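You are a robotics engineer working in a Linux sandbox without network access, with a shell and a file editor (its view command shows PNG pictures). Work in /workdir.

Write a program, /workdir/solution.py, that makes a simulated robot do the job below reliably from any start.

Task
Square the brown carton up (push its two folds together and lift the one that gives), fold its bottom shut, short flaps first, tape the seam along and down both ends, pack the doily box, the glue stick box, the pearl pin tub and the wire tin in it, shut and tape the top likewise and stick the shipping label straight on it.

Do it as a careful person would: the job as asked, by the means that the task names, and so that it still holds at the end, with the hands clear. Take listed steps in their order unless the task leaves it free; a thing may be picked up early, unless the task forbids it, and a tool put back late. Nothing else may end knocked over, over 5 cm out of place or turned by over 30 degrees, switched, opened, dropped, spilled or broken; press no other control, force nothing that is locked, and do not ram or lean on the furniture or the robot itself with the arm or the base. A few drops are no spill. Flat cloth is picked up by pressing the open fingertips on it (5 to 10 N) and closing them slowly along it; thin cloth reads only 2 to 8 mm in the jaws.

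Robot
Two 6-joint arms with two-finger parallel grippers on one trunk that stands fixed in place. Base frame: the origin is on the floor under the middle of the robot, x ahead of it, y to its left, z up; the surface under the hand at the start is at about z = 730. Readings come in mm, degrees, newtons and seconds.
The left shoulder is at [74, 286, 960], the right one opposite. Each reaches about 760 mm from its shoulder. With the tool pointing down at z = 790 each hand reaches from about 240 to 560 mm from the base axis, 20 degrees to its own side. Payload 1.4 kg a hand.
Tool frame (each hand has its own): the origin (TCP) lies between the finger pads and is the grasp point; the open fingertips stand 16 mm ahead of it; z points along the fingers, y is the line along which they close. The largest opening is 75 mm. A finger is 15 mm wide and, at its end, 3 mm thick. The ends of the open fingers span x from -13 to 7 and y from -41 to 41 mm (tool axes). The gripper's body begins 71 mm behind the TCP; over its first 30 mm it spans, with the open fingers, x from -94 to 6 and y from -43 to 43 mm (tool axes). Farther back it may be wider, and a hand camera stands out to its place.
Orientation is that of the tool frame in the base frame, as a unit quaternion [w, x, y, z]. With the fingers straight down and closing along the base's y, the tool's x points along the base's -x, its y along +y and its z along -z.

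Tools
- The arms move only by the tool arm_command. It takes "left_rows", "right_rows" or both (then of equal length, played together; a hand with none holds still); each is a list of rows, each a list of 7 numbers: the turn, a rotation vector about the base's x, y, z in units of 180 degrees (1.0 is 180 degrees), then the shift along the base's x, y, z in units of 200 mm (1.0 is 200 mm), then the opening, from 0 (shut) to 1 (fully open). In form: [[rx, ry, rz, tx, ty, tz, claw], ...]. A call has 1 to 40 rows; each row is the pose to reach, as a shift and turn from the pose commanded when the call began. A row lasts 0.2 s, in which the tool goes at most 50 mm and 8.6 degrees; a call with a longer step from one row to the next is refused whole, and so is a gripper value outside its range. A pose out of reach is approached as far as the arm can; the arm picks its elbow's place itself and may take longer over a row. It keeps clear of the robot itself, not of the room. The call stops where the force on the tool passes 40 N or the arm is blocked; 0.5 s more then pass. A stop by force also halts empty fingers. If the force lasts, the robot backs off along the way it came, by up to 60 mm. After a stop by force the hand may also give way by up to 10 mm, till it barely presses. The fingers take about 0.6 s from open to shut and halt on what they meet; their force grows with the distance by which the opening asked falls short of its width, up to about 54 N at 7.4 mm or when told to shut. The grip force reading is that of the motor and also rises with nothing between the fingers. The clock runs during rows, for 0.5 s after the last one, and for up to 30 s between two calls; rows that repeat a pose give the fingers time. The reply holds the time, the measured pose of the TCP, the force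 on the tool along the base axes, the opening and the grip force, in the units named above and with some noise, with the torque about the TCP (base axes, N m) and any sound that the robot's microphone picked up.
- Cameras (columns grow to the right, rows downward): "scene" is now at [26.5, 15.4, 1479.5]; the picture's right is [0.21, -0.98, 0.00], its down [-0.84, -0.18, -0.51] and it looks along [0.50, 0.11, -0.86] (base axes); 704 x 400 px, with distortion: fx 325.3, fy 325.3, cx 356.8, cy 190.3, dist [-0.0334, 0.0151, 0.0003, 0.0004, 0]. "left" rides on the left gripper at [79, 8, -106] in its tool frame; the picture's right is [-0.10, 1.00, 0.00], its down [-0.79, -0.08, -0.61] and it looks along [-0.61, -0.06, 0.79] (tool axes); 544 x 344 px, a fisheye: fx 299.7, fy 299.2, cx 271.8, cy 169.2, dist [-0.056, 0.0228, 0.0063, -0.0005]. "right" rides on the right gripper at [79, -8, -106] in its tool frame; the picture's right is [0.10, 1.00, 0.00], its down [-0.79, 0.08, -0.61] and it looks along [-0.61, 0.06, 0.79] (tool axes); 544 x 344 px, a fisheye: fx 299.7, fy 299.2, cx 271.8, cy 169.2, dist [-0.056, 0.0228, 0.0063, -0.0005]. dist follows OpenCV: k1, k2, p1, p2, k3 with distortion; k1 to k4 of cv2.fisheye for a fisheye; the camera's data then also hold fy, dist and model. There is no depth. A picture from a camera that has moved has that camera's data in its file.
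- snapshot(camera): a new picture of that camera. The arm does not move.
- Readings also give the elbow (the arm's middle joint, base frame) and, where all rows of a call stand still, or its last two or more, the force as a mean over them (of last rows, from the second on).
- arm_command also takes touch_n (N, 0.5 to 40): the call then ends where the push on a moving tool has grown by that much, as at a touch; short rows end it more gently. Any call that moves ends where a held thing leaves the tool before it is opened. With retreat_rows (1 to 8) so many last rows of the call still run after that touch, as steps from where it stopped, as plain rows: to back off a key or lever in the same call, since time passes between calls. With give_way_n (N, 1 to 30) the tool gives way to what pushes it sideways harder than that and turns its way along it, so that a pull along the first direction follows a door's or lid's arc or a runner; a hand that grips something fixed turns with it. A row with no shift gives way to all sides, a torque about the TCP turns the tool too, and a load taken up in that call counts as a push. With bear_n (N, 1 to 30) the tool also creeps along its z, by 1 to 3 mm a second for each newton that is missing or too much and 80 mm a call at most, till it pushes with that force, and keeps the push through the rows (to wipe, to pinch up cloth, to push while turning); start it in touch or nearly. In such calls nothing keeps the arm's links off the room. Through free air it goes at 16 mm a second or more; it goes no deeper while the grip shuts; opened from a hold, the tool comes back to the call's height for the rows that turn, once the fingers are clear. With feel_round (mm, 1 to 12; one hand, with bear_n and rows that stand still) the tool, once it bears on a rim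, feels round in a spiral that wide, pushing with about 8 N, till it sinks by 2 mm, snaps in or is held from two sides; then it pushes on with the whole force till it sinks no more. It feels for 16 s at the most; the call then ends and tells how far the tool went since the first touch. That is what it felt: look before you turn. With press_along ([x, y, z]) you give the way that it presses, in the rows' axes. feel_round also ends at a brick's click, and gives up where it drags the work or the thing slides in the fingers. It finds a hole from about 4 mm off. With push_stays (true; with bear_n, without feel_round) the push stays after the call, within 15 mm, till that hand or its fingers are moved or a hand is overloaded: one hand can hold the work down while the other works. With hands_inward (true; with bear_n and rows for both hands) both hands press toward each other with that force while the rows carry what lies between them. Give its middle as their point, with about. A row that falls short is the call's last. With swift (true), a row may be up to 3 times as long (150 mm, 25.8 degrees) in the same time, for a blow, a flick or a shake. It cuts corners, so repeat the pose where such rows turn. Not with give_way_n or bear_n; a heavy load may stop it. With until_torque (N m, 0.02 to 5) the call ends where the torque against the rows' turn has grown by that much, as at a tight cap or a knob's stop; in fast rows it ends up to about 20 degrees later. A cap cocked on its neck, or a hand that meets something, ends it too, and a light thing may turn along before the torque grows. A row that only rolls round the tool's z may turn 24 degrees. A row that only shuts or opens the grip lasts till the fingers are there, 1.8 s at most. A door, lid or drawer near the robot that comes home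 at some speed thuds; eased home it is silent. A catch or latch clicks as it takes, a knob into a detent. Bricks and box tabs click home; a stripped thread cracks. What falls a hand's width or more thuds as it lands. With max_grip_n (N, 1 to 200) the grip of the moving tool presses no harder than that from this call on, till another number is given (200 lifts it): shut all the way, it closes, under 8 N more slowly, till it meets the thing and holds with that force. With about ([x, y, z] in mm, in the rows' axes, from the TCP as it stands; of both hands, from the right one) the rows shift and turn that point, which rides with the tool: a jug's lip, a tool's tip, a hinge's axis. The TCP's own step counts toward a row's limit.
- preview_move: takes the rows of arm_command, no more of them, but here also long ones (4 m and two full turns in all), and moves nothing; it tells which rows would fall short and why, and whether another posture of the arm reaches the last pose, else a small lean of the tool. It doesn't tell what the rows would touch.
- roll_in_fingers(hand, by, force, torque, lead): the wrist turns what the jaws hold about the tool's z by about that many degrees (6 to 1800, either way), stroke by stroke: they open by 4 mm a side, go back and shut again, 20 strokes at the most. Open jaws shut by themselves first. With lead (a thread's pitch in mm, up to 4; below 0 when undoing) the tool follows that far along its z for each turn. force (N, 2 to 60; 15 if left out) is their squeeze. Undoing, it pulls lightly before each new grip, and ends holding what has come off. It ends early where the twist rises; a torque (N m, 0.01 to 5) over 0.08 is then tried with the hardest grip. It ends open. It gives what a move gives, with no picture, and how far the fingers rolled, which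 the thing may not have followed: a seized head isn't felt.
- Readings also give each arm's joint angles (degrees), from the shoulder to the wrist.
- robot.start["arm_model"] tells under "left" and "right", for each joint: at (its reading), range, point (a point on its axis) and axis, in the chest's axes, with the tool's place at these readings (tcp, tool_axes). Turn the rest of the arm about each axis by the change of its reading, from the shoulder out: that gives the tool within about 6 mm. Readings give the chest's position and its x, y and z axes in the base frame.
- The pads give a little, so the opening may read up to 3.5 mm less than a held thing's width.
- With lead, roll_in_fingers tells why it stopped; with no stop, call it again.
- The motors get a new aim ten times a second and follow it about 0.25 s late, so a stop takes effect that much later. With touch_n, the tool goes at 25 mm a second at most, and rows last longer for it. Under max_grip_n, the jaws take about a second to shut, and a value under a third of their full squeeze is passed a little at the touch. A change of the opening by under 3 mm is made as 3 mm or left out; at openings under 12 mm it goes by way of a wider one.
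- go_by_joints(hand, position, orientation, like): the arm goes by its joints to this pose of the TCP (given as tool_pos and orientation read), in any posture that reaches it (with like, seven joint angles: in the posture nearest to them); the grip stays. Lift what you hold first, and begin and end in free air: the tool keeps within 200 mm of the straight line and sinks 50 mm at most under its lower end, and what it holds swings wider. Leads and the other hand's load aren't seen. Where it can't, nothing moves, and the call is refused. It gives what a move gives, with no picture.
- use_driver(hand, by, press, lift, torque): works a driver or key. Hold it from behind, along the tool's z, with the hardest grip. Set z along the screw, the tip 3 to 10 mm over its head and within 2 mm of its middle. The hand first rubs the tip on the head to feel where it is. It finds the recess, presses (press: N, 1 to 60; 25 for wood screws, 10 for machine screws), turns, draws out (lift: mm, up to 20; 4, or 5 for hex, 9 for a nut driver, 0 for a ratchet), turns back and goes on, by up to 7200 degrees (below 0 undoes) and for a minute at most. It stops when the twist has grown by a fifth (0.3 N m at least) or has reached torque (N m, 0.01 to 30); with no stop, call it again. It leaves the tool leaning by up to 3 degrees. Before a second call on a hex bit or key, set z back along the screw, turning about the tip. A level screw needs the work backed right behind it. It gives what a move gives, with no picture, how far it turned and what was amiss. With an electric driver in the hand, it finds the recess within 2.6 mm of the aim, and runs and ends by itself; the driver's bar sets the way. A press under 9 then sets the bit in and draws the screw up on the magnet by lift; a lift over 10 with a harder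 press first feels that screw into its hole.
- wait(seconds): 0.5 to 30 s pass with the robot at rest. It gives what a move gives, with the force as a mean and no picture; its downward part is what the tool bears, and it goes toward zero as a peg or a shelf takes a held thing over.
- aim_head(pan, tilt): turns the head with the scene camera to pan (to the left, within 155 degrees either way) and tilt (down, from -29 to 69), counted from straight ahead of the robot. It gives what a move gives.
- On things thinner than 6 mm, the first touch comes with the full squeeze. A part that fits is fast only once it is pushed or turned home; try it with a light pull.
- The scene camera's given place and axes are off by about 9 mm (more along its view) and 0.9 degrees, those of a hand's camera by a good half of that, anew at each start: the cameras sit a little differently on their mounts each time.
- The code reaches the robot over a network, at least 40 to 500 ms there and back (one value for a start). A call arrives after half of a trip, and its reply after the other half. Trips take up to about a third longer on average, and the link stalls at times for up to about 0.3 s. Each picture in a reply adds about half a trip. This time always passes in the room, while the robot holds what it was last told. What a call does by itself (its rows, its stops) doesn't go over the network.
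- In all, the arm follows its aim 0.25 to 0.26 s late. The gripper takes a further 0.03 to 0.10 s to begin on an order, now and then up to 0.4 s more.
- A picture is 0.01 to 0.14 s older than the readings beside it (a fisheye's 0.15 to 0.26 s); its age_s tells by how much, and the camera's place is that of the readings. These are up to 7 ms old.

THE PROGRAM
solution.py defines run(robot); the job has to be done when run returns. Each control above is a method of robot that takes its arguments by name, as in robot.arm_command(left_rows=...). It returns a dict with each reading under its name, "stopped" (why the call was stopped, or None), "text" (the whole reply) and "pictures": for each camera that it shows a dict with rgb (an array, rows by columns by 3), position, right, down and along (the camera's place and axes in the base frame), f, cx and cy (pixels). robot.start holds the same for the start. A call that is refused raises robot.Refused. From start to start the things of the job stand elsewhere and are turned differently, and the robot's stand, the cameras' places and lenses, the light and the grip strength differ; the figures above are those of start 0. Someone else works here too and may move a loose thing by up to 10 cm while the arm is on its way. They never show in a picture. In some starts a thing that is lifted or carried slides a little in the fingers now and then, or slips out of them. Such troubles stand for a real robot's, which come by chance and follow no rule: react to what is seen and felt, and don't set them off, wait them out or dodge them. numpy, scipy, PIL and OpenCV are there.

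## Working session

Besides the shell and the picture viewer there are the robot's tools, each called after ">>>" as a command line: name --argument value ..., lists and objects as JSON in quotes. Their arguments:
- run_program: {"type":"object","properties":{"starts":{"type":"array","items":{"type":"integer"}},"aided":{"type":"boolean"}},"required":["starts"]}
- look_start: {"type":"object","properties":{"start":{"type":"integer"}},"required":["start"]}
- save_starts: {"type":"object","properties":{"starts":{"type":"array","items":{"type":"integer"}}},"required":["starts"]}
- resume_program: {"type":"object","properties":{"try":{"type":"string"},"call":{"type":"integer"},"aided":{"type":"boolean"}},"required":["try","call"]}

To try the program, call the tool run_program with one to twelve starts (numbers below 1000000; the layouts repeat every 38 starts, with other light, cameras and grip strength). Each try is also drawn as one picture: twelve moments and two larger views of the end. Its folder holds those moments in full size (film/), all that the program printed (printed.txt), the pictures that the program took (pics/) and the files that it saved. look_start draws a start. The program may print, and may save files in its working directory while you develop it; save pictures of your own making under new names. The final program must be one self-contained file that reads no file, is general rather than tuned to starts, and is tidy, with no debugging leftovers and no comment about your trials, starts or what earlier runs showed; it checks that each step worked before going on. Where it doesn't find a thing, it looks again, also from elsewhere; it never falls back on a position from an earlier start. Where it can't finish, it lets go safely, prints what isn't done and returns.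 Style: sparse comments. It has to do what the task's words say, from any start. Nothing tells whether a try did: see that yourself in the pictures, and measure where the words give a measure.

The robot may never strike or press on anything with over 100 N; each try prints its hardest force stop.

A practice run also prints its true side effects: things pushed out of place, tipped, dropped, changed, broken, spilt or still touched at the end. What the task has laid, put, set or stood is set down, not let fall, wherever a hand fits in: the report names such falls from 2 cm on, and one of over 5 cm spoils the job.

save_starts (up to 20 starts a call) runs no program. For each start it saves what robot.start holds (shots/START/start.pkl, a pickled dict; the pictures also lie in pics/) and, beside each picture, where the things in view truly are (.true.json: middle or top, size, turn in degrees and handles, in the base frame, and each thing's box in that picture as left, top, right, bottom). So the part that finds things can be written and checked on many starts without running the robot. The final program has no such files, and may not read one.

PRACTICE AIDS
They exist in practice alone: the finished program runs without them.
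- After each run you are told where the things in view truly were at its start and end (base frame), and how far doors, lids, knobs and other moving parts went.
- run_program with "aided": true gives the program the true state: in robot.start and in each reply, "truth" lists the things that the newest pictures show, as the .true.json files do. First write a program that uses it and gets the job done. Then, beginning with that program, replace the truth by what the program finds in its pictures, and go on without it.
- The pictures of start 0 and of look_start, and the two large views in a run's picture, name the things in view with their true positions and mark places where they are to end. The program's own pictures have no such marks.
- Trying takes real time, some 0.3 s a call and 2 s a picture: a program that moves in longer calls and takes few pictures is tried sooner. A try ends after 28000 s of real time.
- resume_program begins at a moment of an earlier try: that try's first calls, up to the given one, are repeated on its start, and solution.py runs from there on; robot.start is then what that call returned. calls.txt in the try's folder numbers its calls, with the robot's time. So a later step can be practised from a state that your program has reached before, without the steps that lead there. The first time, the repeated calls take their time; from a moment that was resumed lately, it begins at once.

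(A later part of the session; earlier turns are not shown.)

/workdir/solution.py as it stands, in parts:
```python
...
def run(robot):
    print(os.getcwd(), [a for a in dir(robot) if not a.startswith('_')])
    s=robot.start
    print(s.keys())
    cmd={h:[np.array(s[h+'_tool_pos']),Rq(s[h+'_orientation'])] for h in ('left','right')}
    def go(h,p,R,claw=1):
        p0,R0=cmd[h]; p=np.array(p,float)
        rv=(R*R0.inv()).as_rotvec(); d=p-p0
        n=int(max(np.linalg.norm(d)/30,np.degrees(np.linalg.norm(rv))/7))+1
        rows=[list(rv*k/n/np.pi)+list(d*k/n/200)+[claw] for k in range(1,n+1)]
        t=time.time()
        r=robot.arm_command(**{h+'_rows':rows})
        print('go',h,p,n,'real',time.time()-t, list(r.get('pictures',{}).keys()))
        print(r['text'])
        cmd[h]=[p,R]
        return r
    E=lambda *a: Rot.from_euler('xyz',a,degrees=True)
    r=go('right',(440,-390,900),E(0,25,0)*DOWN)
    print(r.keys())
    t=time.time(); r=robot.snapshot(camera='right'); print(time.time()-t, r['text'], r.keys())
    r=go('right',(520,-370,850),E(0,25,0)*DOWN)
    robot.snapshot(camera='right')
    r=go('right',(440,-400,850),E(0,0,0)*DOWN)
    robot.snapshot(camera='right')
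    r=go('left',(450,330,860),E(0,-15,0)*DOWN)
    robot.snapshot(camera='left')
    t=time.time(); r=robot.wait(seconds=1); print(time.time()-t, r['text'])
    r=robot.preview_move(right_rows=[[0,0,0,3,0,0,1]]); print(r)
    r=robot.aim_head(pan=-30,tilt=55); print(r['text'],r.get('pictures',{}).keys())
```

View /workdir/tmp/a.png

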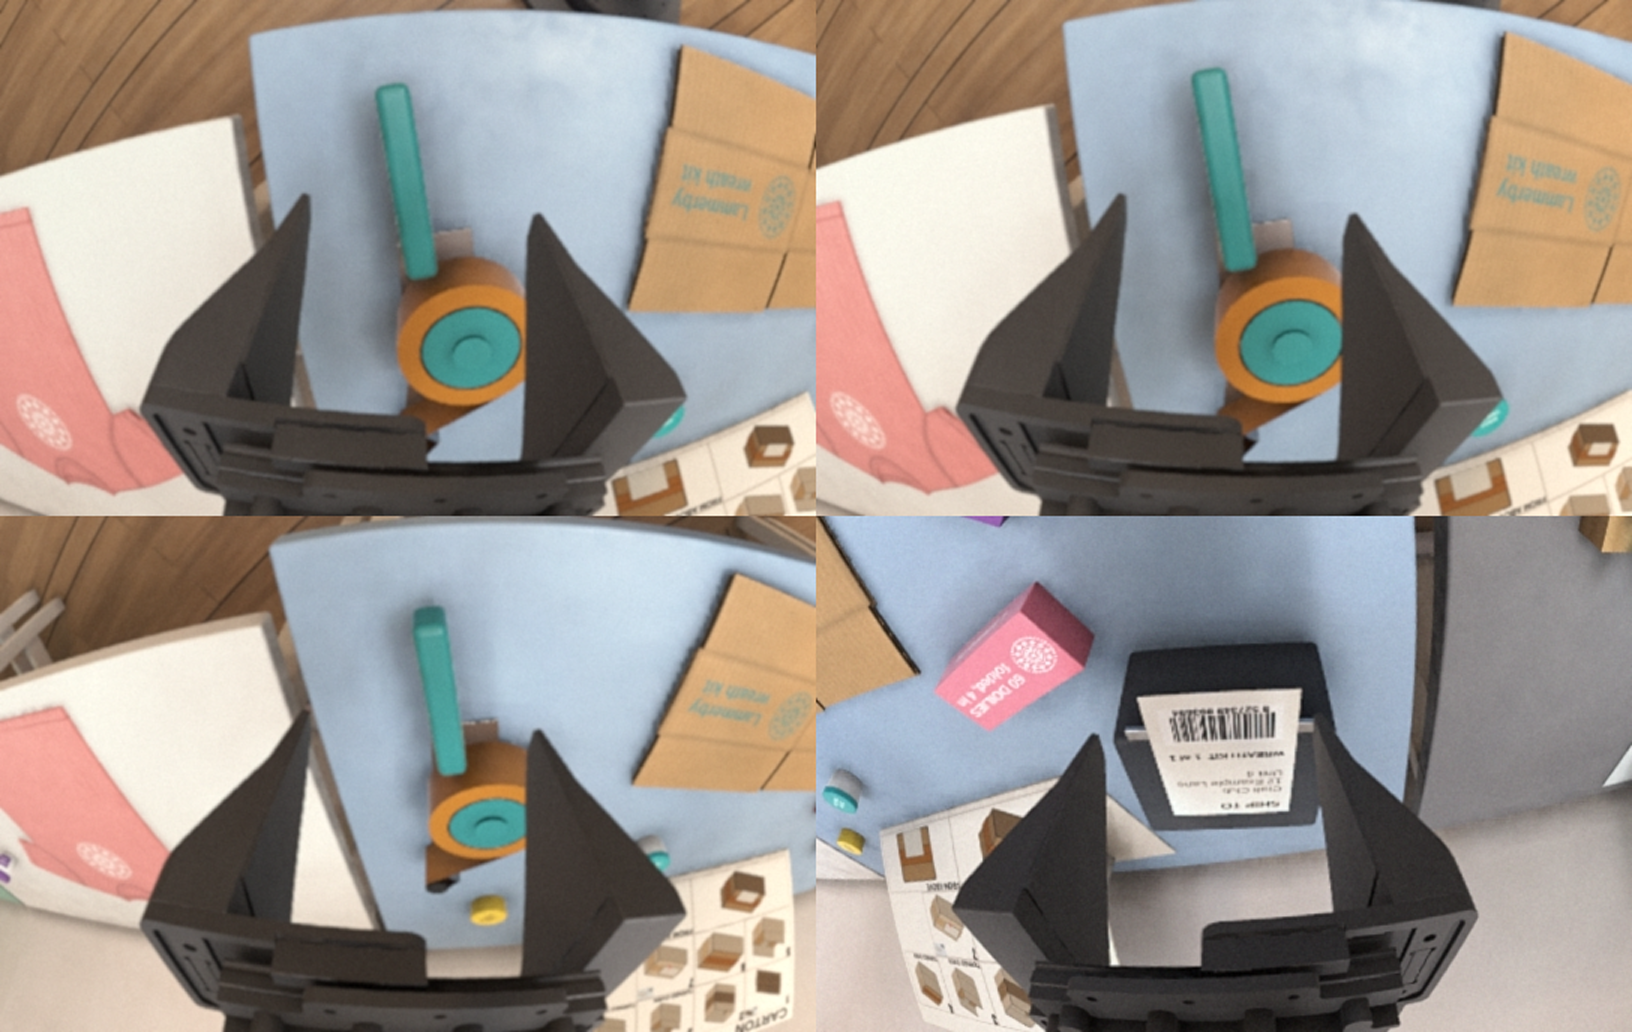

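```bash
mkdir -p /workdir/dev && cd /workdir/dev && cat > core.py <<'EOF'
import math
import numpy as np
import cv2
from scipy.spatial.transform import Rotation as Rot

TABLE = 730.0
X, Y, Z = np.eye(3)
HANDS = ('left', 'right')


def vec(*a):
    return np.array(a, float)


def unit(v):
    return np.asarray(v, float) / np.linalg.norm(v)


def turn(axis, deg):
    return Rot.from_rotvec(unit(axis) * math.radians(deg)).as_matrix()


def rotvec(R):
    return Rot.from_matrix(R).as_rotvec()


def angle(R):
    return math.degrees(np.linalg.norm(rotvec(R)))


def heading(deg):
    return vec(math.cos(math.radians(deg)), math.sin(math.radians(deg)), 0)


def bearing(v):
    return math.degrees(math.atan2(v[1], v[0]))


def wrap(deg, period=360.0):
    return (deg + period / 2) % period - period / 2


def frame(z, y):
    """Tool axes with the fingers along z, closing as nearly as possible along y."""
    z = unit(z)
    y = unit(y - z * np.dot(y, z))
    return np.column_stack([np.cross(y, z), y, z])


def down(yaw=0.0, pitch=0.0, roll=0.0):
    """Fingers down, swung forward by pitch and to the left by roll, the whole turned by yaw."""
    return turn(Z, yaw) @ turn(Y, -pitch) @ turn(X, roll) @ np.diag([-1.0, 1.0, -1.0])


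class Kinematics:
    """Closed-form joint angles of one arm, with the lengths taken from the robot's arm model."""

    def __init__(self, model, chest):
        pt = np.array(model['point']) + chest
        ax = np.array(model['axis'])
        tool = np.array(model['tool_axes'])
        self.sign = np.sign(ax[0][2])
        self.base = vec(pt[0][0], pt[0][1], pt[1][2])
        self.lead = np.linalg.norm((pt[1] - self.base)[:2])
        self.upper = np.linalg.norm(pt[3] - pt[1])
        self.fore = np.linalg.norm(pt[4] - pt[3])
        wrist = pt[6] + ax[6] * np.dot(pt[5] - pt[6], ax[6])
        self.link = np.linalg.norm(wrist - pt[4])
        self.wrist = tool @ (wrist - np.array(model['tcp']) - chest)
        used = [0, 1, 3, 4, 5, 6]
        self.range = np.array(model['range'])[used]
        self.zero = np.zeros(6)
        self.zero = np.array(model['at'])[used] - self.solve(np.array(model['tcp']) + chest, tool.T)[0]

    def solve(self, p, R):
        """Joint angles and the places of shoulder, elbow, wrist pitch and wrist yaw; None if out of reach."""
        w = p + R @ self.wrist
        e = unit((w - self.base) * [1, 1, 0])
        n = np.cross(Z, e)
        z = R[:, 2]
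        d = unit(z - n * np.dot(z, n))
        j4 = w - self.link * d
        s = self.base + self.lead * e
        r, h = np.dot(j4 - s, e), j4[2] - s[2]
        span = math.hypot(r, h)
        if not abs(self.upper - self.fore) + 1 < span < self.upper + self.fore:
            return None, None
        up = math.atan2(h, r) + math.acos((self.upper ** 2 + span ** 2 - self.fore ** 2) / (2 * self.upper * span))
        elbow = s + self.upper * (math.cos(up) * e + math.sin(up) * Z)
        fore = math.atan2(j4[2] - elbow[2], np.dot(j4 - elbow, e))
        dip = math.atan2(d[2], np.dot(d, e))
        a5 = np.cross(d, n)
        q = np.degrees([self.sign * math.atan2(e[1], e[0]), -up, up - fore, fore - dip,
                        -self.sign * math.asin(np.dot(z, n)),
                        -self.sign * math.atan2(np.dot(a5, R[:, 1]), np.dot(a5, R[:, 0]))])
        return wrap(q + self.zero), np.array([s, elbow, j4, w])

    def margin(self, p, R):
        """Degrees left to the nearest joint stop (negative: not reachable)."""
        q = self.solve(p, R)[0]
        if q is None:
            return -99.0
        return float(np.minimum(q - self.range[:, 0], self.range[:, 1] - q).min())
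EOF
cat > t_kin.py <<'EOF'
from core import *
import pickle
def Rq(q): return Rot.from_quat([q[1],q[2],q[3],q[0]]).as_matrix()
s=pickle.load(open('../shots/2/start.pkl','rb'))
K={h:Kinematics(s['arm_model'][h],np.array(s['chest position'])) for h in HANDS}
for h in HANDS:
    k=K[h]; print(h,k.base,k.lead,k.upper,k.fore,k.link,k.wrist,k.zero)
np.set_printoptions(precision=1,suppress=True)
for i in (0,1,3,5):
    t=pickle.load(open(f'../shots/{i}/start.pkl','rb'))
    for h in HANDS:
        print(h,K[h].solve(np.array(t[h+'_tool_pos']),Rq(t[h+'_orientation']))[0],t[h+'_joint angles'])
print(K['right'].solve(vec(395.6, -442.1, 918.7),Rq([-0.117, -0.001, 0.993, -0.001]))[0],[-18.8, 44.3, 0.0, 60.9, 87.5, 94.4, -18.4])
print(K['right'].solve(vec(326.5, -468.4, 912.7),Rq([0.1, 0.003, 0.995, -0.003]))[0],[-31.3, 10.1, 0.0, 108.1, 51.8, 84.3, -30.5])
print(K['left'].solve(vec(450.2, 329.1, 861.0),Rq([0.127, 0.003, 0.992, -0.001]))[0],[-4.3, 26.6, 0.0, 98.4, 40.5, 88.7, -4.5])
EOF
python3 t_kin.py
```

```text
left [ 60.1 299.9 960.2] 20.020489504505104 263.9709832538418 252.2018437680423 73.9484251661399 [-4.39932938e+01  4.32886427e-02 -1.66299381e+02] [ 4.80181515e-03  8.99883874e+01  1.37817202e+01 -1.37726470e+01
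  8.99992289e+01 -1.80000344e+02]
right [  60.1 -300.1  960.2] 20.00249984376952 263.99632573200716 252.2525321973994 73.9392508314306 [-4.39929544e+01  3.47420878e-02 -1.66309244e+02] [ 1.25108911e-03  8.99958635e+01  1.37616664e+01 -1.37580444e+01
  9.00012162e+01 -1.80003694e+02]
left [44.8 18.6 81.6 79.4 89.7 44.6] [44.9, 18.7, 0.0, 81.4, 79.6, 89.7, 44.7]
right [-39.5   3.6  97.4  78.7  90.5 -39.2] [-39.5, 3.7, 0.0, 97.3, 78.8, 90.5, -39.3]
left [-32.2  25.2  81.9  72.7  90.5 -32.1] [-32.2, 25.2, 0.0, 81.8, 72.7, 90.5, -32.0]
right [-36.7   4.5  92.7  82.6  90.4 -36.4] [-36.6, 4.4, 0.0, 92.7, 82.5, 90.4, -36.4]
left [16.9 14.8 95.7 69.5 89.8 16.8] [16.9, 14.9, 0.0, 95.5, 69.5, 89.8, 16.8]
right [-29.3  25.8  80.8  73.   90.6 -29.3] [-29.4, 25.8, 0.0, 80.8, 73.0, 90.6, -29.3]
left [32.6 18.8 90.5 70.6 89.8 32.5] [32.7, 18.9, 0.0, 90.3, 70.8, 89.8, 32.5]
right [-44.5  23.7  83.5  72.4  90.4 -44.4] [-44.4, 23.8, 0.0, 83.4, 72.4, 90.4, -44.3]
[-18.7  44.3  61.   87.4  94.4 -18.4] [-18.8, 44.3, 0.0, 60.9, 87.5, 94.4, -18.4]
[-31.2  10.  108.2  51.8  84.4 -30.4] [-31.3, 10.1, 0.0, 108.1, 51.8, 84.3, -30.5]
[-4.3 26.6 98.4 40.4 88.8 -4.5] [-4.3, 26.6, 0.0, 98.4, 40.5, 88.7, -4.5]
```

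```bash
cd /workdir/dev && cat >> core.py <<'EOF'


class Camera:
    """A picture with its lens and its pose (columns of R: right, down, along)."""

    def __init__(self, pic):
        self.rgb = np.asarray(pic['rgb'])
        self.p = np.array(pic['position'], float)
        self.R = Rot.from_matrix(np.column_stack([pic['right'], pic['down'], pic['along']])).as_matrix()
        self.K = np.array([[pic['f'], 0, pic['cx']], [0, pic.get('fy', pic['f']), pic['cy']], [0, 0, 1.0]])
        self.dist = np.array(pic.get('dist', np.zeros(5)), float)
        self.fisheye = pic.get('model') == 'fisheye'

    def project(self, pts):
        pts = np.asarray(pts, float)
        c = (pts.reshape(-1, 3) - self.p) @ self.R
        k = self.dist
        if self.fisheye:
            r = np.hypot(c[:, 0], c[:, 1]) + 1e-9
            t = np.minimum(np.arctan2(r, c[:, 2]), 1.5)
            xy = c[:, :2] * (t * np.polyval([k[3], k[2], k[1], k[0], 1], t * t) / r)[:, None]
        else:
            x, y = (c[:, :2] / np.maximum(c[:, 2:], 1.0)).T
            s = x * x + y * y
            g = 1 + k[0] * s + k[1] * s * s + k[4] * s ** 3
            xy = np.column_stack([x * g + 2 * k[2] * x * y + k[3] * (s + 2 * x * x),
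                                  y * g + k[2] * (s + 2 * y * y) + 2 * k[3] * x * y])
        return (xy * self.K.diagonal()[:2] + self.K[:2, 2]).reshape(pts.shape[:-1] + (2,))

    def rays(self, px):
        px = np.asarray(px, float)
        if self.fisheye:
            xy = (px.reshape(-1, 2) - self.K[:2, 2]) / self.K.diagonal()[:2]
            r = np.linalg.norm(xy, axis=1) + 1e-9
            t = r.copy()
            for _ in range(12):
                t = r / np.polyval([*self.dist[3::-1], 1], t * t)
            d = np.column_stack([xy * (np.sin(t) / r)[:, None], np.cos(t)])
        else:
            xy = cv2.undistortPoints(px.reshape(-1, 1, 2), self.K, self.dist).reshape(-1, 2)
            d = np.column_stack([xy, np.ones(len(xy))])
            d /= np.linalg.norm(d, axis=1)[:, None]
        return (d @ self.R.T).reshape(px.shape[:-1] + (3,))

    def on_plane(self, px, z):
        d = self.rays(px)
        return self.p + d * ((z - self.p[2]) / d[..., 2])[..., None]


def blend(a, b, t):
    return a[0] + (b[0] - a[0]) * t, Rot.from_rotvec(rotvec(b[1] @ a[1].T) * t).as_matrix() @ a[1]


class Rig:
    """Both arms, driven by absolute poses (p, R) with the opening in mm."""

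    def __init__(self, robot):
        self.robot = robot
        self.state = robot.start
        chest = np.array(robot.start['chest position'])
        self.kin = {h: Kinematics(robot.start['arm_model'][h], chest) for h in HANDS}
        self.aim = {h: self.pose(h) for h in HANDS}
        self.jaws = {h: 75.0 if self.opening(h) > 70 else self.opening(h) for h in HANDS}

    def pose(self, h):
        w, x, y, z = self.state[h + '_orientation']
        return np.array(self.state[h + '_tool_pos']), Rot.from_quat([x, y, z, w]).as_matrix()

    def opening(self, h):
        return self.state[h + '_opening']

    def force(self, h):
        return np.array(self.state.get(h + '_mean force', self.state[h + '_ft_force']))

    def snap(self, camera):
        return Camera(self.robot.snapshot(camera=camera)['pictures'][camera])

    def wait(self, seconds):
        self.state = self.robot.wait(seconds=seconds)

    def play(self, tracks, **options):
        """tracks: hand -> one (p, R, opening) a row. Returns why it stopped, or None."""
        count = len(next(iter(tracks.values())))
        for first in range(0, count, 40):
            rows = {}
            for h, track in tracks.items():
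                p0, R0 = self.aim[h]
                rows[h + '_rows'] = [[*map(float, rotvec(R @ R0.T) / math.pi), *map(float, (p - p0) / 200),
                                      float(np.clip(jaws / 75, 0, 1))] for p, R, jaws in track[first:first + 40]]
            self.state = self.robot.arm_command(**rows, **options)
            for h, track in tracks.items():
                p, R, self.jaws[h] = track[min(first + 39, count - 1)]
                short = any(key.startswith(h + ' hand out of reach') for key in self.state)
                self.aim[h] = self.pose(h) if self.state['stopped'] or short else (p, R)
            if self.state['stopped']:
                return self.state['stopped']
        return None

    def follow(self, paths, step=30.0, spin=7.0, **options):
        """paths: hand -> waypoints (p, R[, opening]); the hands pass their waypoints together."""
        tracks = {h: [] for h in paths}
        last = {h: (*self.aim[h], self.jaws[h]) for h in paths}
        for points in zip(*paths.values()):
            goal = {h: (np.array(w[0], float), w[1], w[2] if len(w) > 2 else last[h][2]) for h, w in zip(paths, points)}
            n = max(max(np.linalg.norm(goal[h][0] - last[h][0]) / step, angle(goal[h][1] @ last[h][1].T) / spin)
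                    for h in paths)
            n = max(1, math.ceil(n - 1e-6))
            for h in paths:
                tracks[h] += [(*blend(last[h], goal[h], k / n), last[h][2] + (goal[h][2] - last[h][2]) * k / n)
                              for k in range(1, n + 1)]
            last = goal
        return self.play(tracks, **options)

    def move(self, h, p=None, R=None, jaws=None, **options):
        goal = (self.aim[h][0] if p is None else p, self.aim[h][1] if R is None else R,
                self.jaws[h] if jaws is None else jaws)
        return self.follow({h: [goal]}, **options)

    def shift(self, h, by, **options):
        return self.move(h, self.aim[h][0] + by, **options)

    def grip(self, h, jaws, force=200):
        return self.play({h: [(*self.aim[h], jaws)] * 2}, max_grip_n=force)

    def swing(self, h, p, R):
        """Goes by the joints through free air."""
        x, y, z, w = Rot.from_matrix(R).as_quat()
        q = self.kin[h].solve(p, R)[0]
        like = {} if q is None else {'like': [float(v) for v in np.insert(q, 2, 0)]}
        self.state = self.robot.go_by_joints(hand=h, position=[float(v) for v in p],
                                             orientation=[float(v) for v in (w, x, y, z)], **like)
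        self.aim[h] = self.pose(h) if self.state['stopped'] else (np.array(p, float), R)
        return self.state['stopped']
EOF
cat > dbg.py <<'EOF'
from core import *
import pickle, os, json
np.set_printoptions(precision=1, suppress=True, linewidth=200)
class Spy:
    """Wraps the robot: logs each call, keeps truth."""
    def __init__(s, robot):
        s.r=robot; s.start=robot.start; s.Refused=robot.Refused; s.n=0; s.truth={}; s.log=[]
        s._t(robot.start)
    def _t(s,r):
        for t in r.get('truth',[]) or []: s.truth[t['name']]=t
    def __getattr__(s,name):
        f=getattr(s.r,name)
        def g(**k):
            r=f(**k); s.n+=1; s._t(r)
            s.log.append((s.n,name,k,{a:b for a,b in r.items() if a not in('pictures','text')}))
            if name not in('snapshot','preview_move'):
                hs=[h for h in HANDS if h+'_rows' in k or k.get('hand')==h]
                o={a:b for a,b in k.items() if not a.endswith('_rows') and a not in ('like','position','orientation','hand')}
                line=f'  #{s.n} {name[:4]} {o if o else ""} '
                for h in hs:
                    line+=f"{h[0].upper()} {np.array(r[h+'_tool_pos'])} F{np.array(r[h+'_ft_force'])} o{r[h+'_opening']} g{r[h+'_finger_force']} "
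                known=('left_','right_','chest','head','time','text','truth','pictures','stopped')
                ex={a:b for a,b in r.items() if not a.startswith(known) and 'joints allow' not in a}
                print(line, r['stopped'] or '', ex or '')
            return r
        return g
    def show(s,*keys):
        for n,t in s.truth.items():
            if any(k in n for k in keys):
                print('   T',n.replace('brown carton','bc'),t.get('centre',t.get('top')),{a:t[a] for a in ('yaw','tilt','now','size') if a in t})
    def dump(s,name='log.pkl'):
        pickle.dump(s.log,open(name,'wb'))
def load_cam(path):
    d=json.load(open(path+'.json')); d['rgb']=cv2.imread(path+'.png')[...,::-1]
    return Camera(d)
def camera_pose(h, at, target, up):
    """tool pose such that the hand camera stands at `at`, looking at target, picture-up (toward the fingertips' side) near `up`"""
    s=1 if h=='left' else -1
    Rc=Rot.from_matrix(np.column_stack([[-0.10*s,1,0],[-0.79,-0.08*s,-0.61],[-0.61,-0.06*s,0.79]])).as_matrix()
    a=unit(np.array(target,float)-at); d=-unit(up-a*np.dot(a,up))
    R=np.column_stack([np.cross(d,a),d,a])@Rc.T
    return at-R@vec(79,8*s,-106),R
EOF
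cat > montage.py <<'EOF'
#!/usr/bin/env python3
"""montage.py run_dir [names...] [-s scale] [-c cols] [-o out] [-r x0,y0,x1,y1]"""
import sys,glob,os,cv2,numpy as np,argparse
ap=argparse.ArgumentParser(); ap.add_argument('run'); ap.add_argument('names',nargs='*')
ap.add_argument('-s',type=float,default=1); ap.add_argument('-c',type=int,default=2); ap.add_argument('-o',default='/workdir/tmp/a.png'); ap.add_argument('-r',default=None)
a=ap.parse_args()
run=sorted(glob.glob(f'/workdir/runs/{a.run}*'))[-1] if a.run!='last' else sorted(glob.glob('/workdir/runs/*'),key=os.path.getmtime)[-1]
fs=[]
for n in a.names or ['*']:
    fs+=sorted(glob.glob(f'{run}/pics/*{n}*.png'.replace('**','*').replace('**','*')) if not n.startswith('/') else glob.glob(run+n))
fs=[f for f in fs if not os.path.basename(f).startswith('000') or '000' in a.names]
ims=[]
for f in fs:
    im=cv2.imread(f)
    if a.r and im.shape[1]!=544:
        x0,y0,x1,y1=map(int,a.r.split(',')); im=im[y0:y1,x0:x1]
    im=cv2.resize(im,None,fx=a.s,fy=a.s,interpolation=cv2.INTER_CUBIC if a.s>1 else cv2.INTER_AREA)
    cv2.putText(im,os.path.basename(f)[:-4],(3,14),0,0.5,(0,0,255),1); ims.append(im)
H=max(i.shape[0] for i in ims); W=max(i.shape[1] for i in ims)
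rows=(len(ims)+a.c-1)//a.c
m=np.zeros((rows*H,a.c*W,3),np.uint8)
for k,i in enumerate(ims): m[k//a.c*H:k//a.c*H+i.shape[0],k%a.c*W:k%a.c*W+i.shape[1]]=i
cv2.imwrite(a.o,m); print(run,len(ims),m.shape)
EOF
chmod +x montage.py
cat > t_views.py <<'EOF'
from dbg import *
s=pickle.load(open('../shots/2/start.pkl','rb'))
K={h:Kinematics(s['arm_model'][h],np.array(s['chest position'])) for h in HANDS}
k=K['right']
for p,R in [(vec(560,-380,830),down(0,15)),(vec(590,-380,830),down(0,25)),(vec(560,-470,800),down(70,20)),(vec(540,-490,790),down(60,35)),(vec(560,-300,800),down(-70,20)),(vec(540,-450,790),down(80,10)),(vec(480,-490,790),down(70,20)),(vec(480,-310,790),down(-70,20))]:
    print(p,k.solve(p,R)[0],k.margin(p,R))
EOF
python3 t_views.py
```

```text
[ 560. -380.  830.] [-9.1 55.4 56.8 53.  87.7 -8.8] 34.95016897971129
[ 590. -380.  830.] [-9.1 52.3 64.2 38.9 86.2 -8.2] 49.14218426032886
[ 560. -470.  800.] [-20.5  76.8  21.3  82.1  70.  -90.5] 5.948994190798942
[ 540. -490.  790.] [-28.2  65.7  47.9  65.1  55.  -87.8] 22.926213434970578
[ 560. -300.  800.] [  1.7  56.9  60.4  56.1 109.   70.6] 31.894055536443517
[ 540. -450.  790.] [-15.7  62.6  51.7  66.7  80.1 -95.8] 21.32460527215676
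[ 480. -490.  790.] [-26.3  52.1  71.8  58.3  70.1 -96.7] 21.341858710940727
[ 480. -310.  790.] [  0.7  39.7  94.7  38.7 108.8  69.5] 48.49330560860403
```

```bash
cd /workdir; cat > solution.py <<'EOF'
import sys; sys.path.insert(0,'/workdir/dev')
from dbg import *
def run(robot):
    robot=Spy(robot); g=Rig(robot)
    g.snap('scene')
    for p,R in [(vec(560,-385,840),down(0,15)),(vec(620,-385,820),down(0,25)),(vec(650,-385,815),down(0,35)),(vec(600,-430,815),down(70,30)),(vec(500,-440,815),down(80,20)),(vec(480,-380,830),down(0,10)),(vec(500,-350,815),down(-80,15)),(vec(580,-330,815),down(-70,25))]:
        print(g.kin['right'].margin(p,R))
        g.move('right',p,R)
        g.wait(0.5)
        g.snap('right')
    robot.dump()
EOF
```

```text
(no output)
```

>>> run_program --starts '[2]'

```text
start 2: the program ran to its end; ended at 28 s after 25 calls; force stops 0; side effects: none; picture: runs/005_start2/film.png
truly, at the start (base frame, mm): brown carton middle [386.0, 0.0, 732.0], turned -88.0 degrees; doily box middle [496.0, 194.0, 746.0], turned -64.0 degrees; brown carton inside top [347.0, -1.0, 803.0], turned -88.0 degrees; glue stick box middle [346.0, 247.0, 741.0], turned -36.0 degrees; pearl pin tub middle [630.0, -142.0, 747.0], turned 127.0 degrees; wire tin middle [788.0, -315.0, 743.0], turned 159.0 degrees; shipping label middle [539.0, 330.0, 805.0], turned -91.0 degrees; doily ruffle middle [202.0, 558.0, 769.0], turned -16.0 degrees; doily ruffle middle [285.0, 574.0, 769.0], turned 31.0 degrees; doily ruffle middle [186.0, 643.0, 769.0], turned -157.0 degrees; doily ruffle middle [268.0, 659.0, 769.0], turned -110.0 degrees; ribbon bow middle [390.0, 595.0, 762.0], turned 101.0 degrees; teal tape gun middle [497.0, -400.0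, 759.0], turned 16.0 degrees; pick board middle [277.0, 617.0, 743.0], turned -79.0 degrees; doily ruffle middle [351.0, 675.0, 769.0], turned -63.0 degrees; brown carton right bottom flap middle [315.0, -173.0, 734.0], turned to -0.0 degrees (shut 90.0, open 0.0)
truly, at the end (base frame, mm): brown carton middle [386.0, 0.0, 732.0], turned -88.0 degrees; doily box middle [496.0, 194.0, 746.0], turned -64.0 degrees; brown carton inside top [347.0, -1.0, 803.0], turned -88.0 degrees; glue stick box middle [346.0, 247.0, 741.0], turned -36.0 degrees; pearl pin tub middle [630.0, -142.0, 747.0], turned 127.0 degrees; wire tin middle [788.0, -315.0, 743.0], turned 159.0 degrees; shipping label middle [539.0, 330.0, 805.0], turned -91.0 degrees; teal tape gun middle [497.0, -400.0, 759.0], turned 16.0 degrees; brown carton back top flap middle [472.0, -137.0, 741.0], turned to 0.0 degrees (shut 90.0, open 0.0); doily ruffle middle [202.0, 558.0, 769.0], turned -16.0 degrees; doily ruffle middle [285.0, 574.0, 769.0], turned 31.0 degrees; brown carton back wall middle [391.0, -140.0, 741.0], turned to 178.0 degrees (shut 90.0, open 0.0); doily ruffle middle [186.0, 643.0, 769.0], turned -157.0 degrees; doily ruffle middle [268.0, 659.0, 769.0], turned -110.0 degrees; ribbon bow middle [390.0, 595.0, 762.0], turned 101.0 degrees; pick board middle [277.0, 617.0, 743.0], turned -79.0 degrees
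truly, parts that move: brown carton right bottom flap turns from 90 (shut) to 0 (open) degrees: -0 at the start, -0 to -0 on the way, -0 at the end; brown carton right top flap turns from 90 (shut) to 0 (open) degrees: -0 at the start, -0 to -0 on the way, -0 at the end; brown carton back top flap turns from 90 (shut) to 0 (open) degrees: 0 at the start, 0 to 0 on the way, 0 at the end; brown carton right wall turns from 90 (shut) to 0 (open) degrees: 2 at the start, 2 to 2 on the way, 2 at the end; brown carton back wall turns from 90 (shut) to 0 (open) degrees: 178 at the start, 178 to 178 on the way, 178 at the end
32.75783608166944
  #2 arm_  R [ 561.6 -387.4  841.8] F[-5.2  1.5  0. ] o75.0 g0.1   
  #3 wait {'seconds': 0.5}   
42.23555949502861
  #5 arm_  R [ 621.2 -386.2  820.5] F[-6.8  0.5 -0.2] o75.0 g0.0   
  #6 wait {'seconds': 0.5}   
54.0887574976872
  #8 arm_  R [ 650.1 -386.6  813.2] F[ 6.  -1.  -0.2] o75.0 g0.1   
  #9 wait {'seconds': 0.5}   
-99.0
  #11 arm_  R [ 611.2 -419.6  815.2] F[-1.4  0.3  0.5] o75.0 g0.0   {'right hand out of reach, approached as far as the arm can': "row 9 (row 9: the arm can't take that pose from this posture; short by 3.0 mm and 3.0 degrees)"}
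  #12 wait {'seconds': 0.5}   
17.85063426459621
  #14 arm_  R [ 498.6 -438.5  815. ] F[ 4.2 -1.  -0.8] o75.0 g0.1   
  #15 wait {'seconds': 0.5}   
41.59054207878023
  #17 arm_  R [ 478.6 -379.5  829.1] F[ 2.6 -1.3  0.6] o75.0 g0.0   
  #18 wait {'seconds': 0.5}   
37.21555888890592
  #20 arm_  R [ 497.2 -349.6  813.9] F[-0.8 -0.5 -0.1] o75.0 g0.1   
  #21 wait {'seconds': 0.5}   
29.036997393401947
  #23 arm_  R [ 577.5 -327.7  814.7] F[ 2.3  0.7 -0.1] o75.0 g0.0   
  #24 wait {'seconds': 0.5}
```

```bash
cd /workdir; dev/montage.py last right -s 1.3 -c 2
```

```text
/workdir/runs/005_start2 8 (1788, 1414, 3)
```

View /workdir/tmp/a.png

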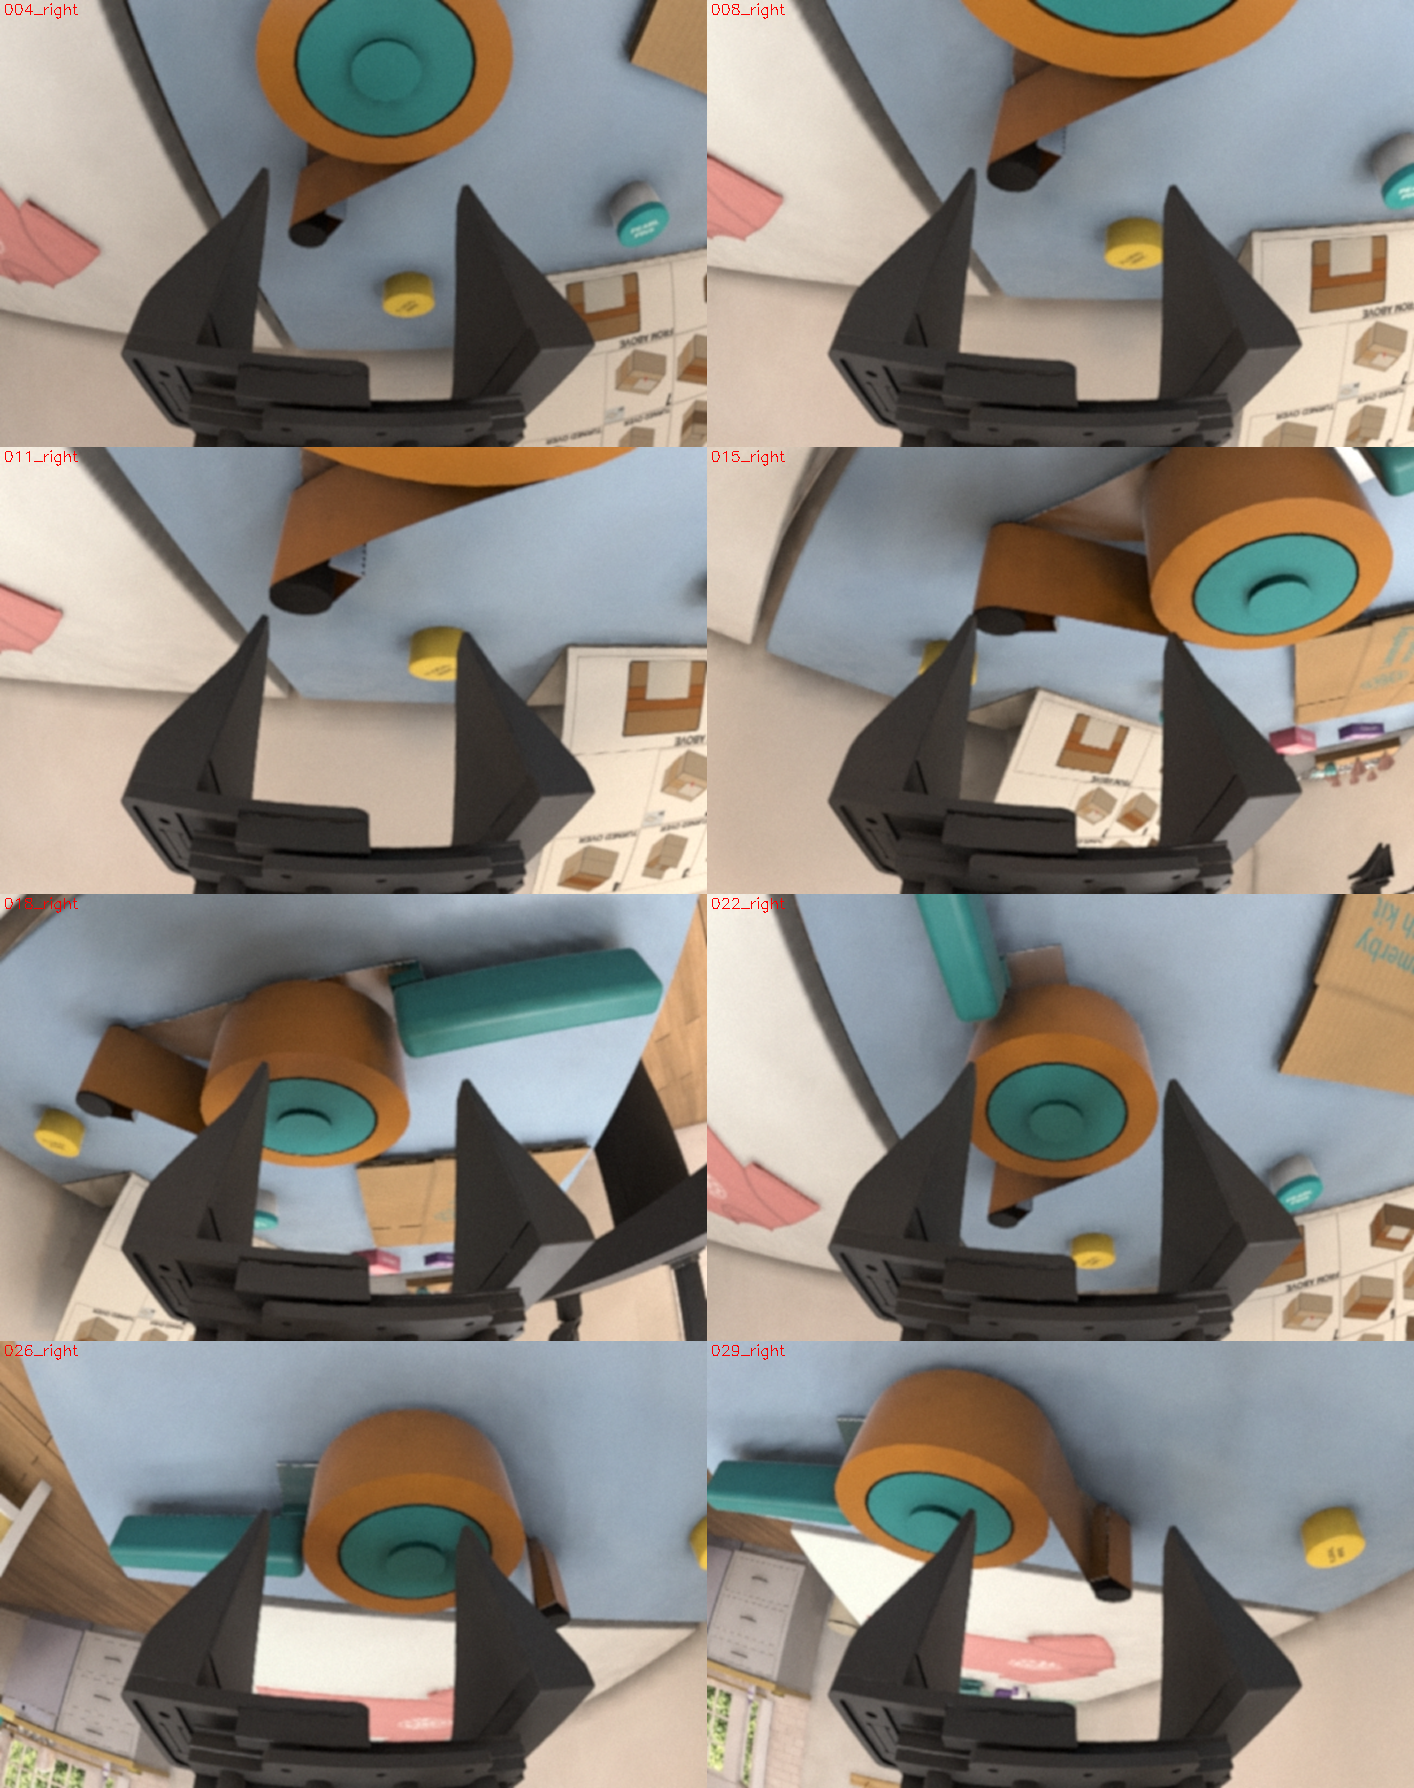

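```bash
cd /workdir; python3 -c "
import cv2,numpy as np
R='runs/005_start2/pics/'
def crop(n,x,y,w=110,h=110,s=6):
    im=cv2.imread(R+n+'_right.png')[y:y+h,x:x+w].astype(float)/255
    im=(im**0.65*255).astype(np.uint8)
    return cv2.resize(im,None,fx=s,fy=s,interpolation=cv2.INTER_CUBIC)
m=np.vstack([np.hstack([crop('011',195,25),crop('008',200,45)]),np.hstack([crop('029',250,100),crop('015',195,45)])])
cv2.imwrite('tmp/a.png',m)
"
```

```text
(no output)
```

View /workdir/tmp/a.png

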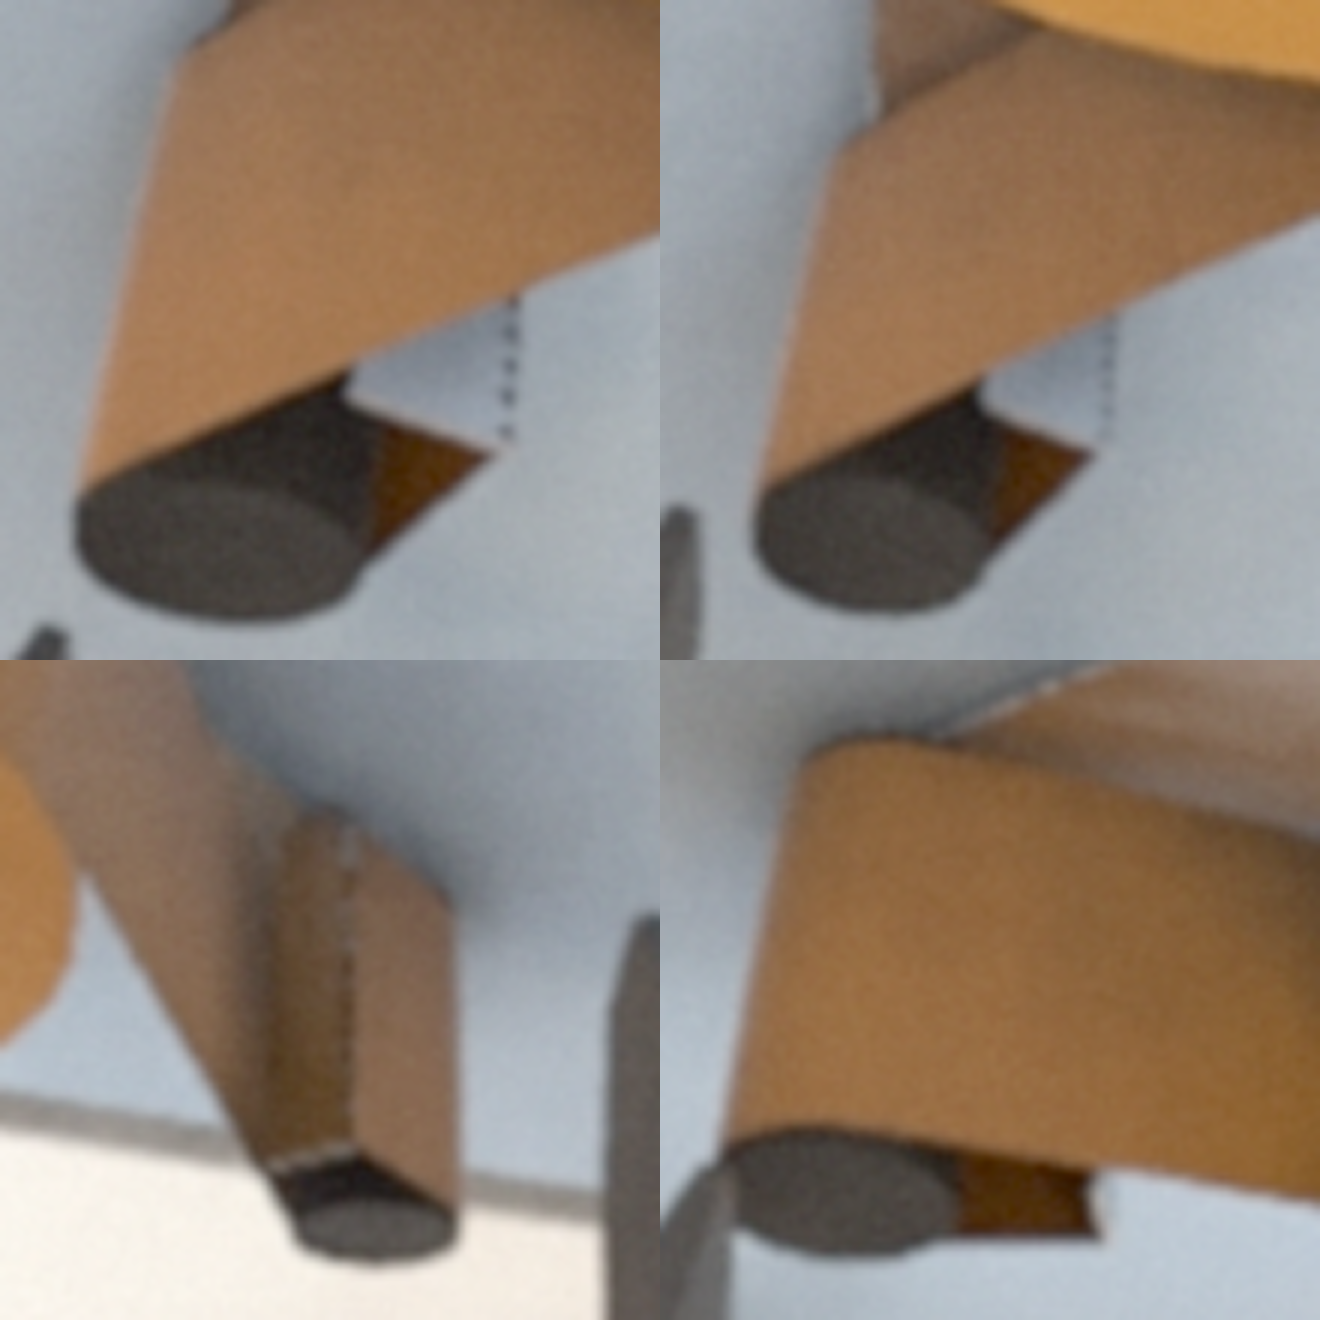

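```bash
cd /workdir/dev; cat >> dbg.py <<'EOF'
def rectify(cam,z,x0,x1,y0,y1,s=2.0,grid=50):
    xs=np.arange(x1,x0,-1/s); ys=np.arange(y1,y0,-1/s)
    P=np.stack([*np.meshgrid(xs,ys,indexing='ij'),np.full((len(xs),len(ys)),z)],-1)
    px=cam.project(P).astype(np.float32)
    im=cv2.remap(np.ascontiguousarray(cam.rgb[...,::-1]),px[...,0],px[...,1],cv2.INTER_CUBIC)
    if grid:
        ov=im.copy()
        for x in np.arange(math.ceil(x0/grid)*grid,x1,grid):
            r=int((x1-x)*s); cv2.line(ov,(0,r),(im.shape[1],r),(255,255,255),1); cv2.putText(im,str(int(x)),(0,r-2),0,0.4,(0,0,255),1); cv2.putText(ov,str(int(x)),(0,r-2),0,0.4,(0,0,255),1)
        for y in np.arange(math.ceil(y0/grid)*grid,y1,grid):
            c=int((y1-y)*s); cv2.line(ov,(c,0),(c,im.shape[0]),(255,255,255),1); cv2.putText(im,str(int(y)),(c+1,10),0,0.4,(0,0,255),1); cv2.putText(ov,str(int(y)),(c+1,10),0,0.4,(0,0,255),1)
        im=cv2.addWeighted(im,0.6,ov,0.4,0)
    return im
def tile(ims,c):
    H=max(i.shape[0] for i in ims); W=max(i.shape[1] for i in ims); rows=(len(ims)+c-1)//c
    m=np.zeros((rows*H,c*W,3),np.uint8)
    for k,i in enumerate(ims): m[k//c*H:k//c*H+i.shape[0],k%c*W:k%c*W+i.shape[1]]=i
    return m
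EOF
python3 -c "
from dbg import *
R='../runs/005_start2/pics/'
ims=[rectify(load_cam(R+n),786,320,690,-490,-310,2) for n in ('000_scene','000_right','004_right','008_right','015_right','018_right','022_right','029_right')]
cv2.imwrite('../tmp/a.png',tile(ims,4))
"
```

```text
(no output)
```

View /workdir/tmp/a.png

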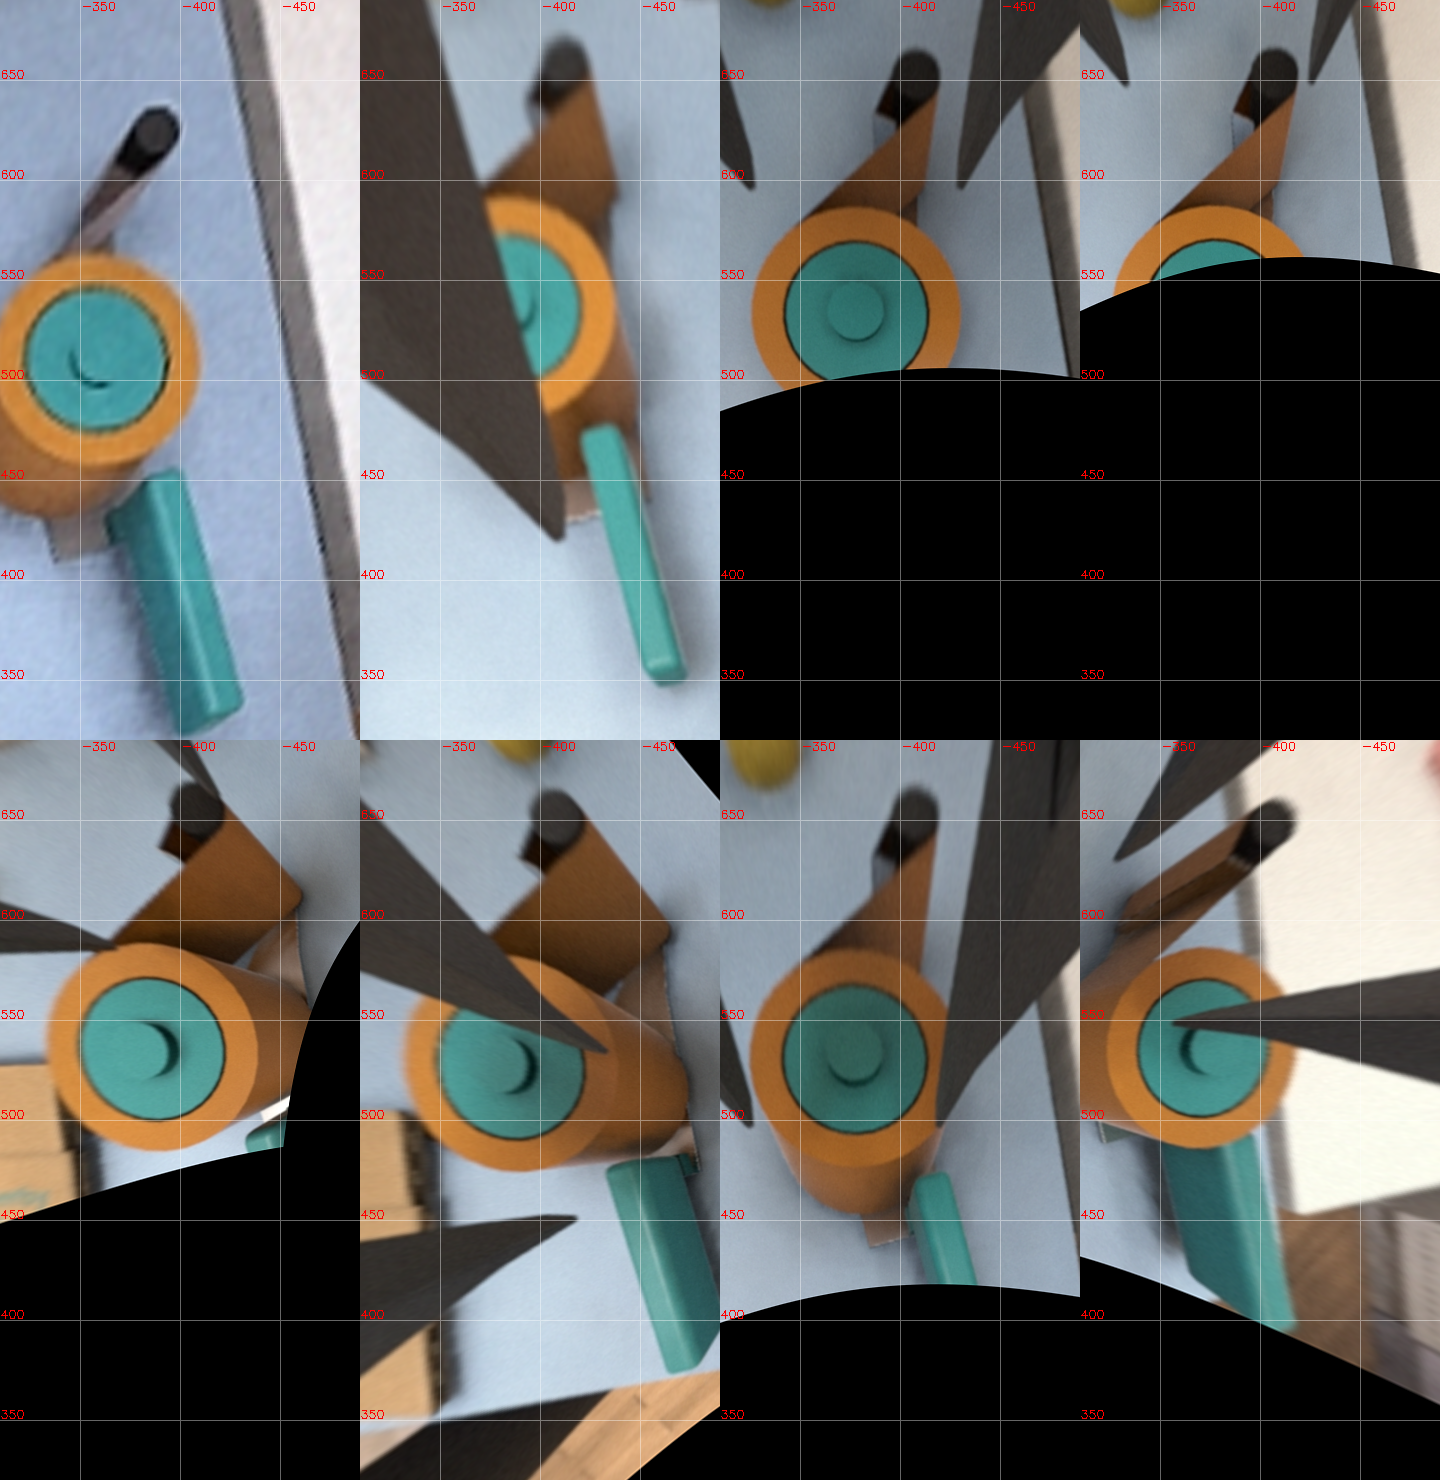

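```bash
cd /workdir/dev; python3 -c "
from dbg import *
for g,rng in enumerate((range(0,20),range(20,38))):
    ims=[]
    for i in rng:
        im=rectify(load_cam(f'../shots/{i}/pics/000_scene'),730,100,900,-620,560,0.32,grid=200)
        cv2.putText(im,str(i),(30,30),0,0.8,(0,0,255),2); ims.append(im)
    cv2.imwrite(f'../tmp/m{g}.png',tile(ims,4))
"
```

```text
(no output)
```

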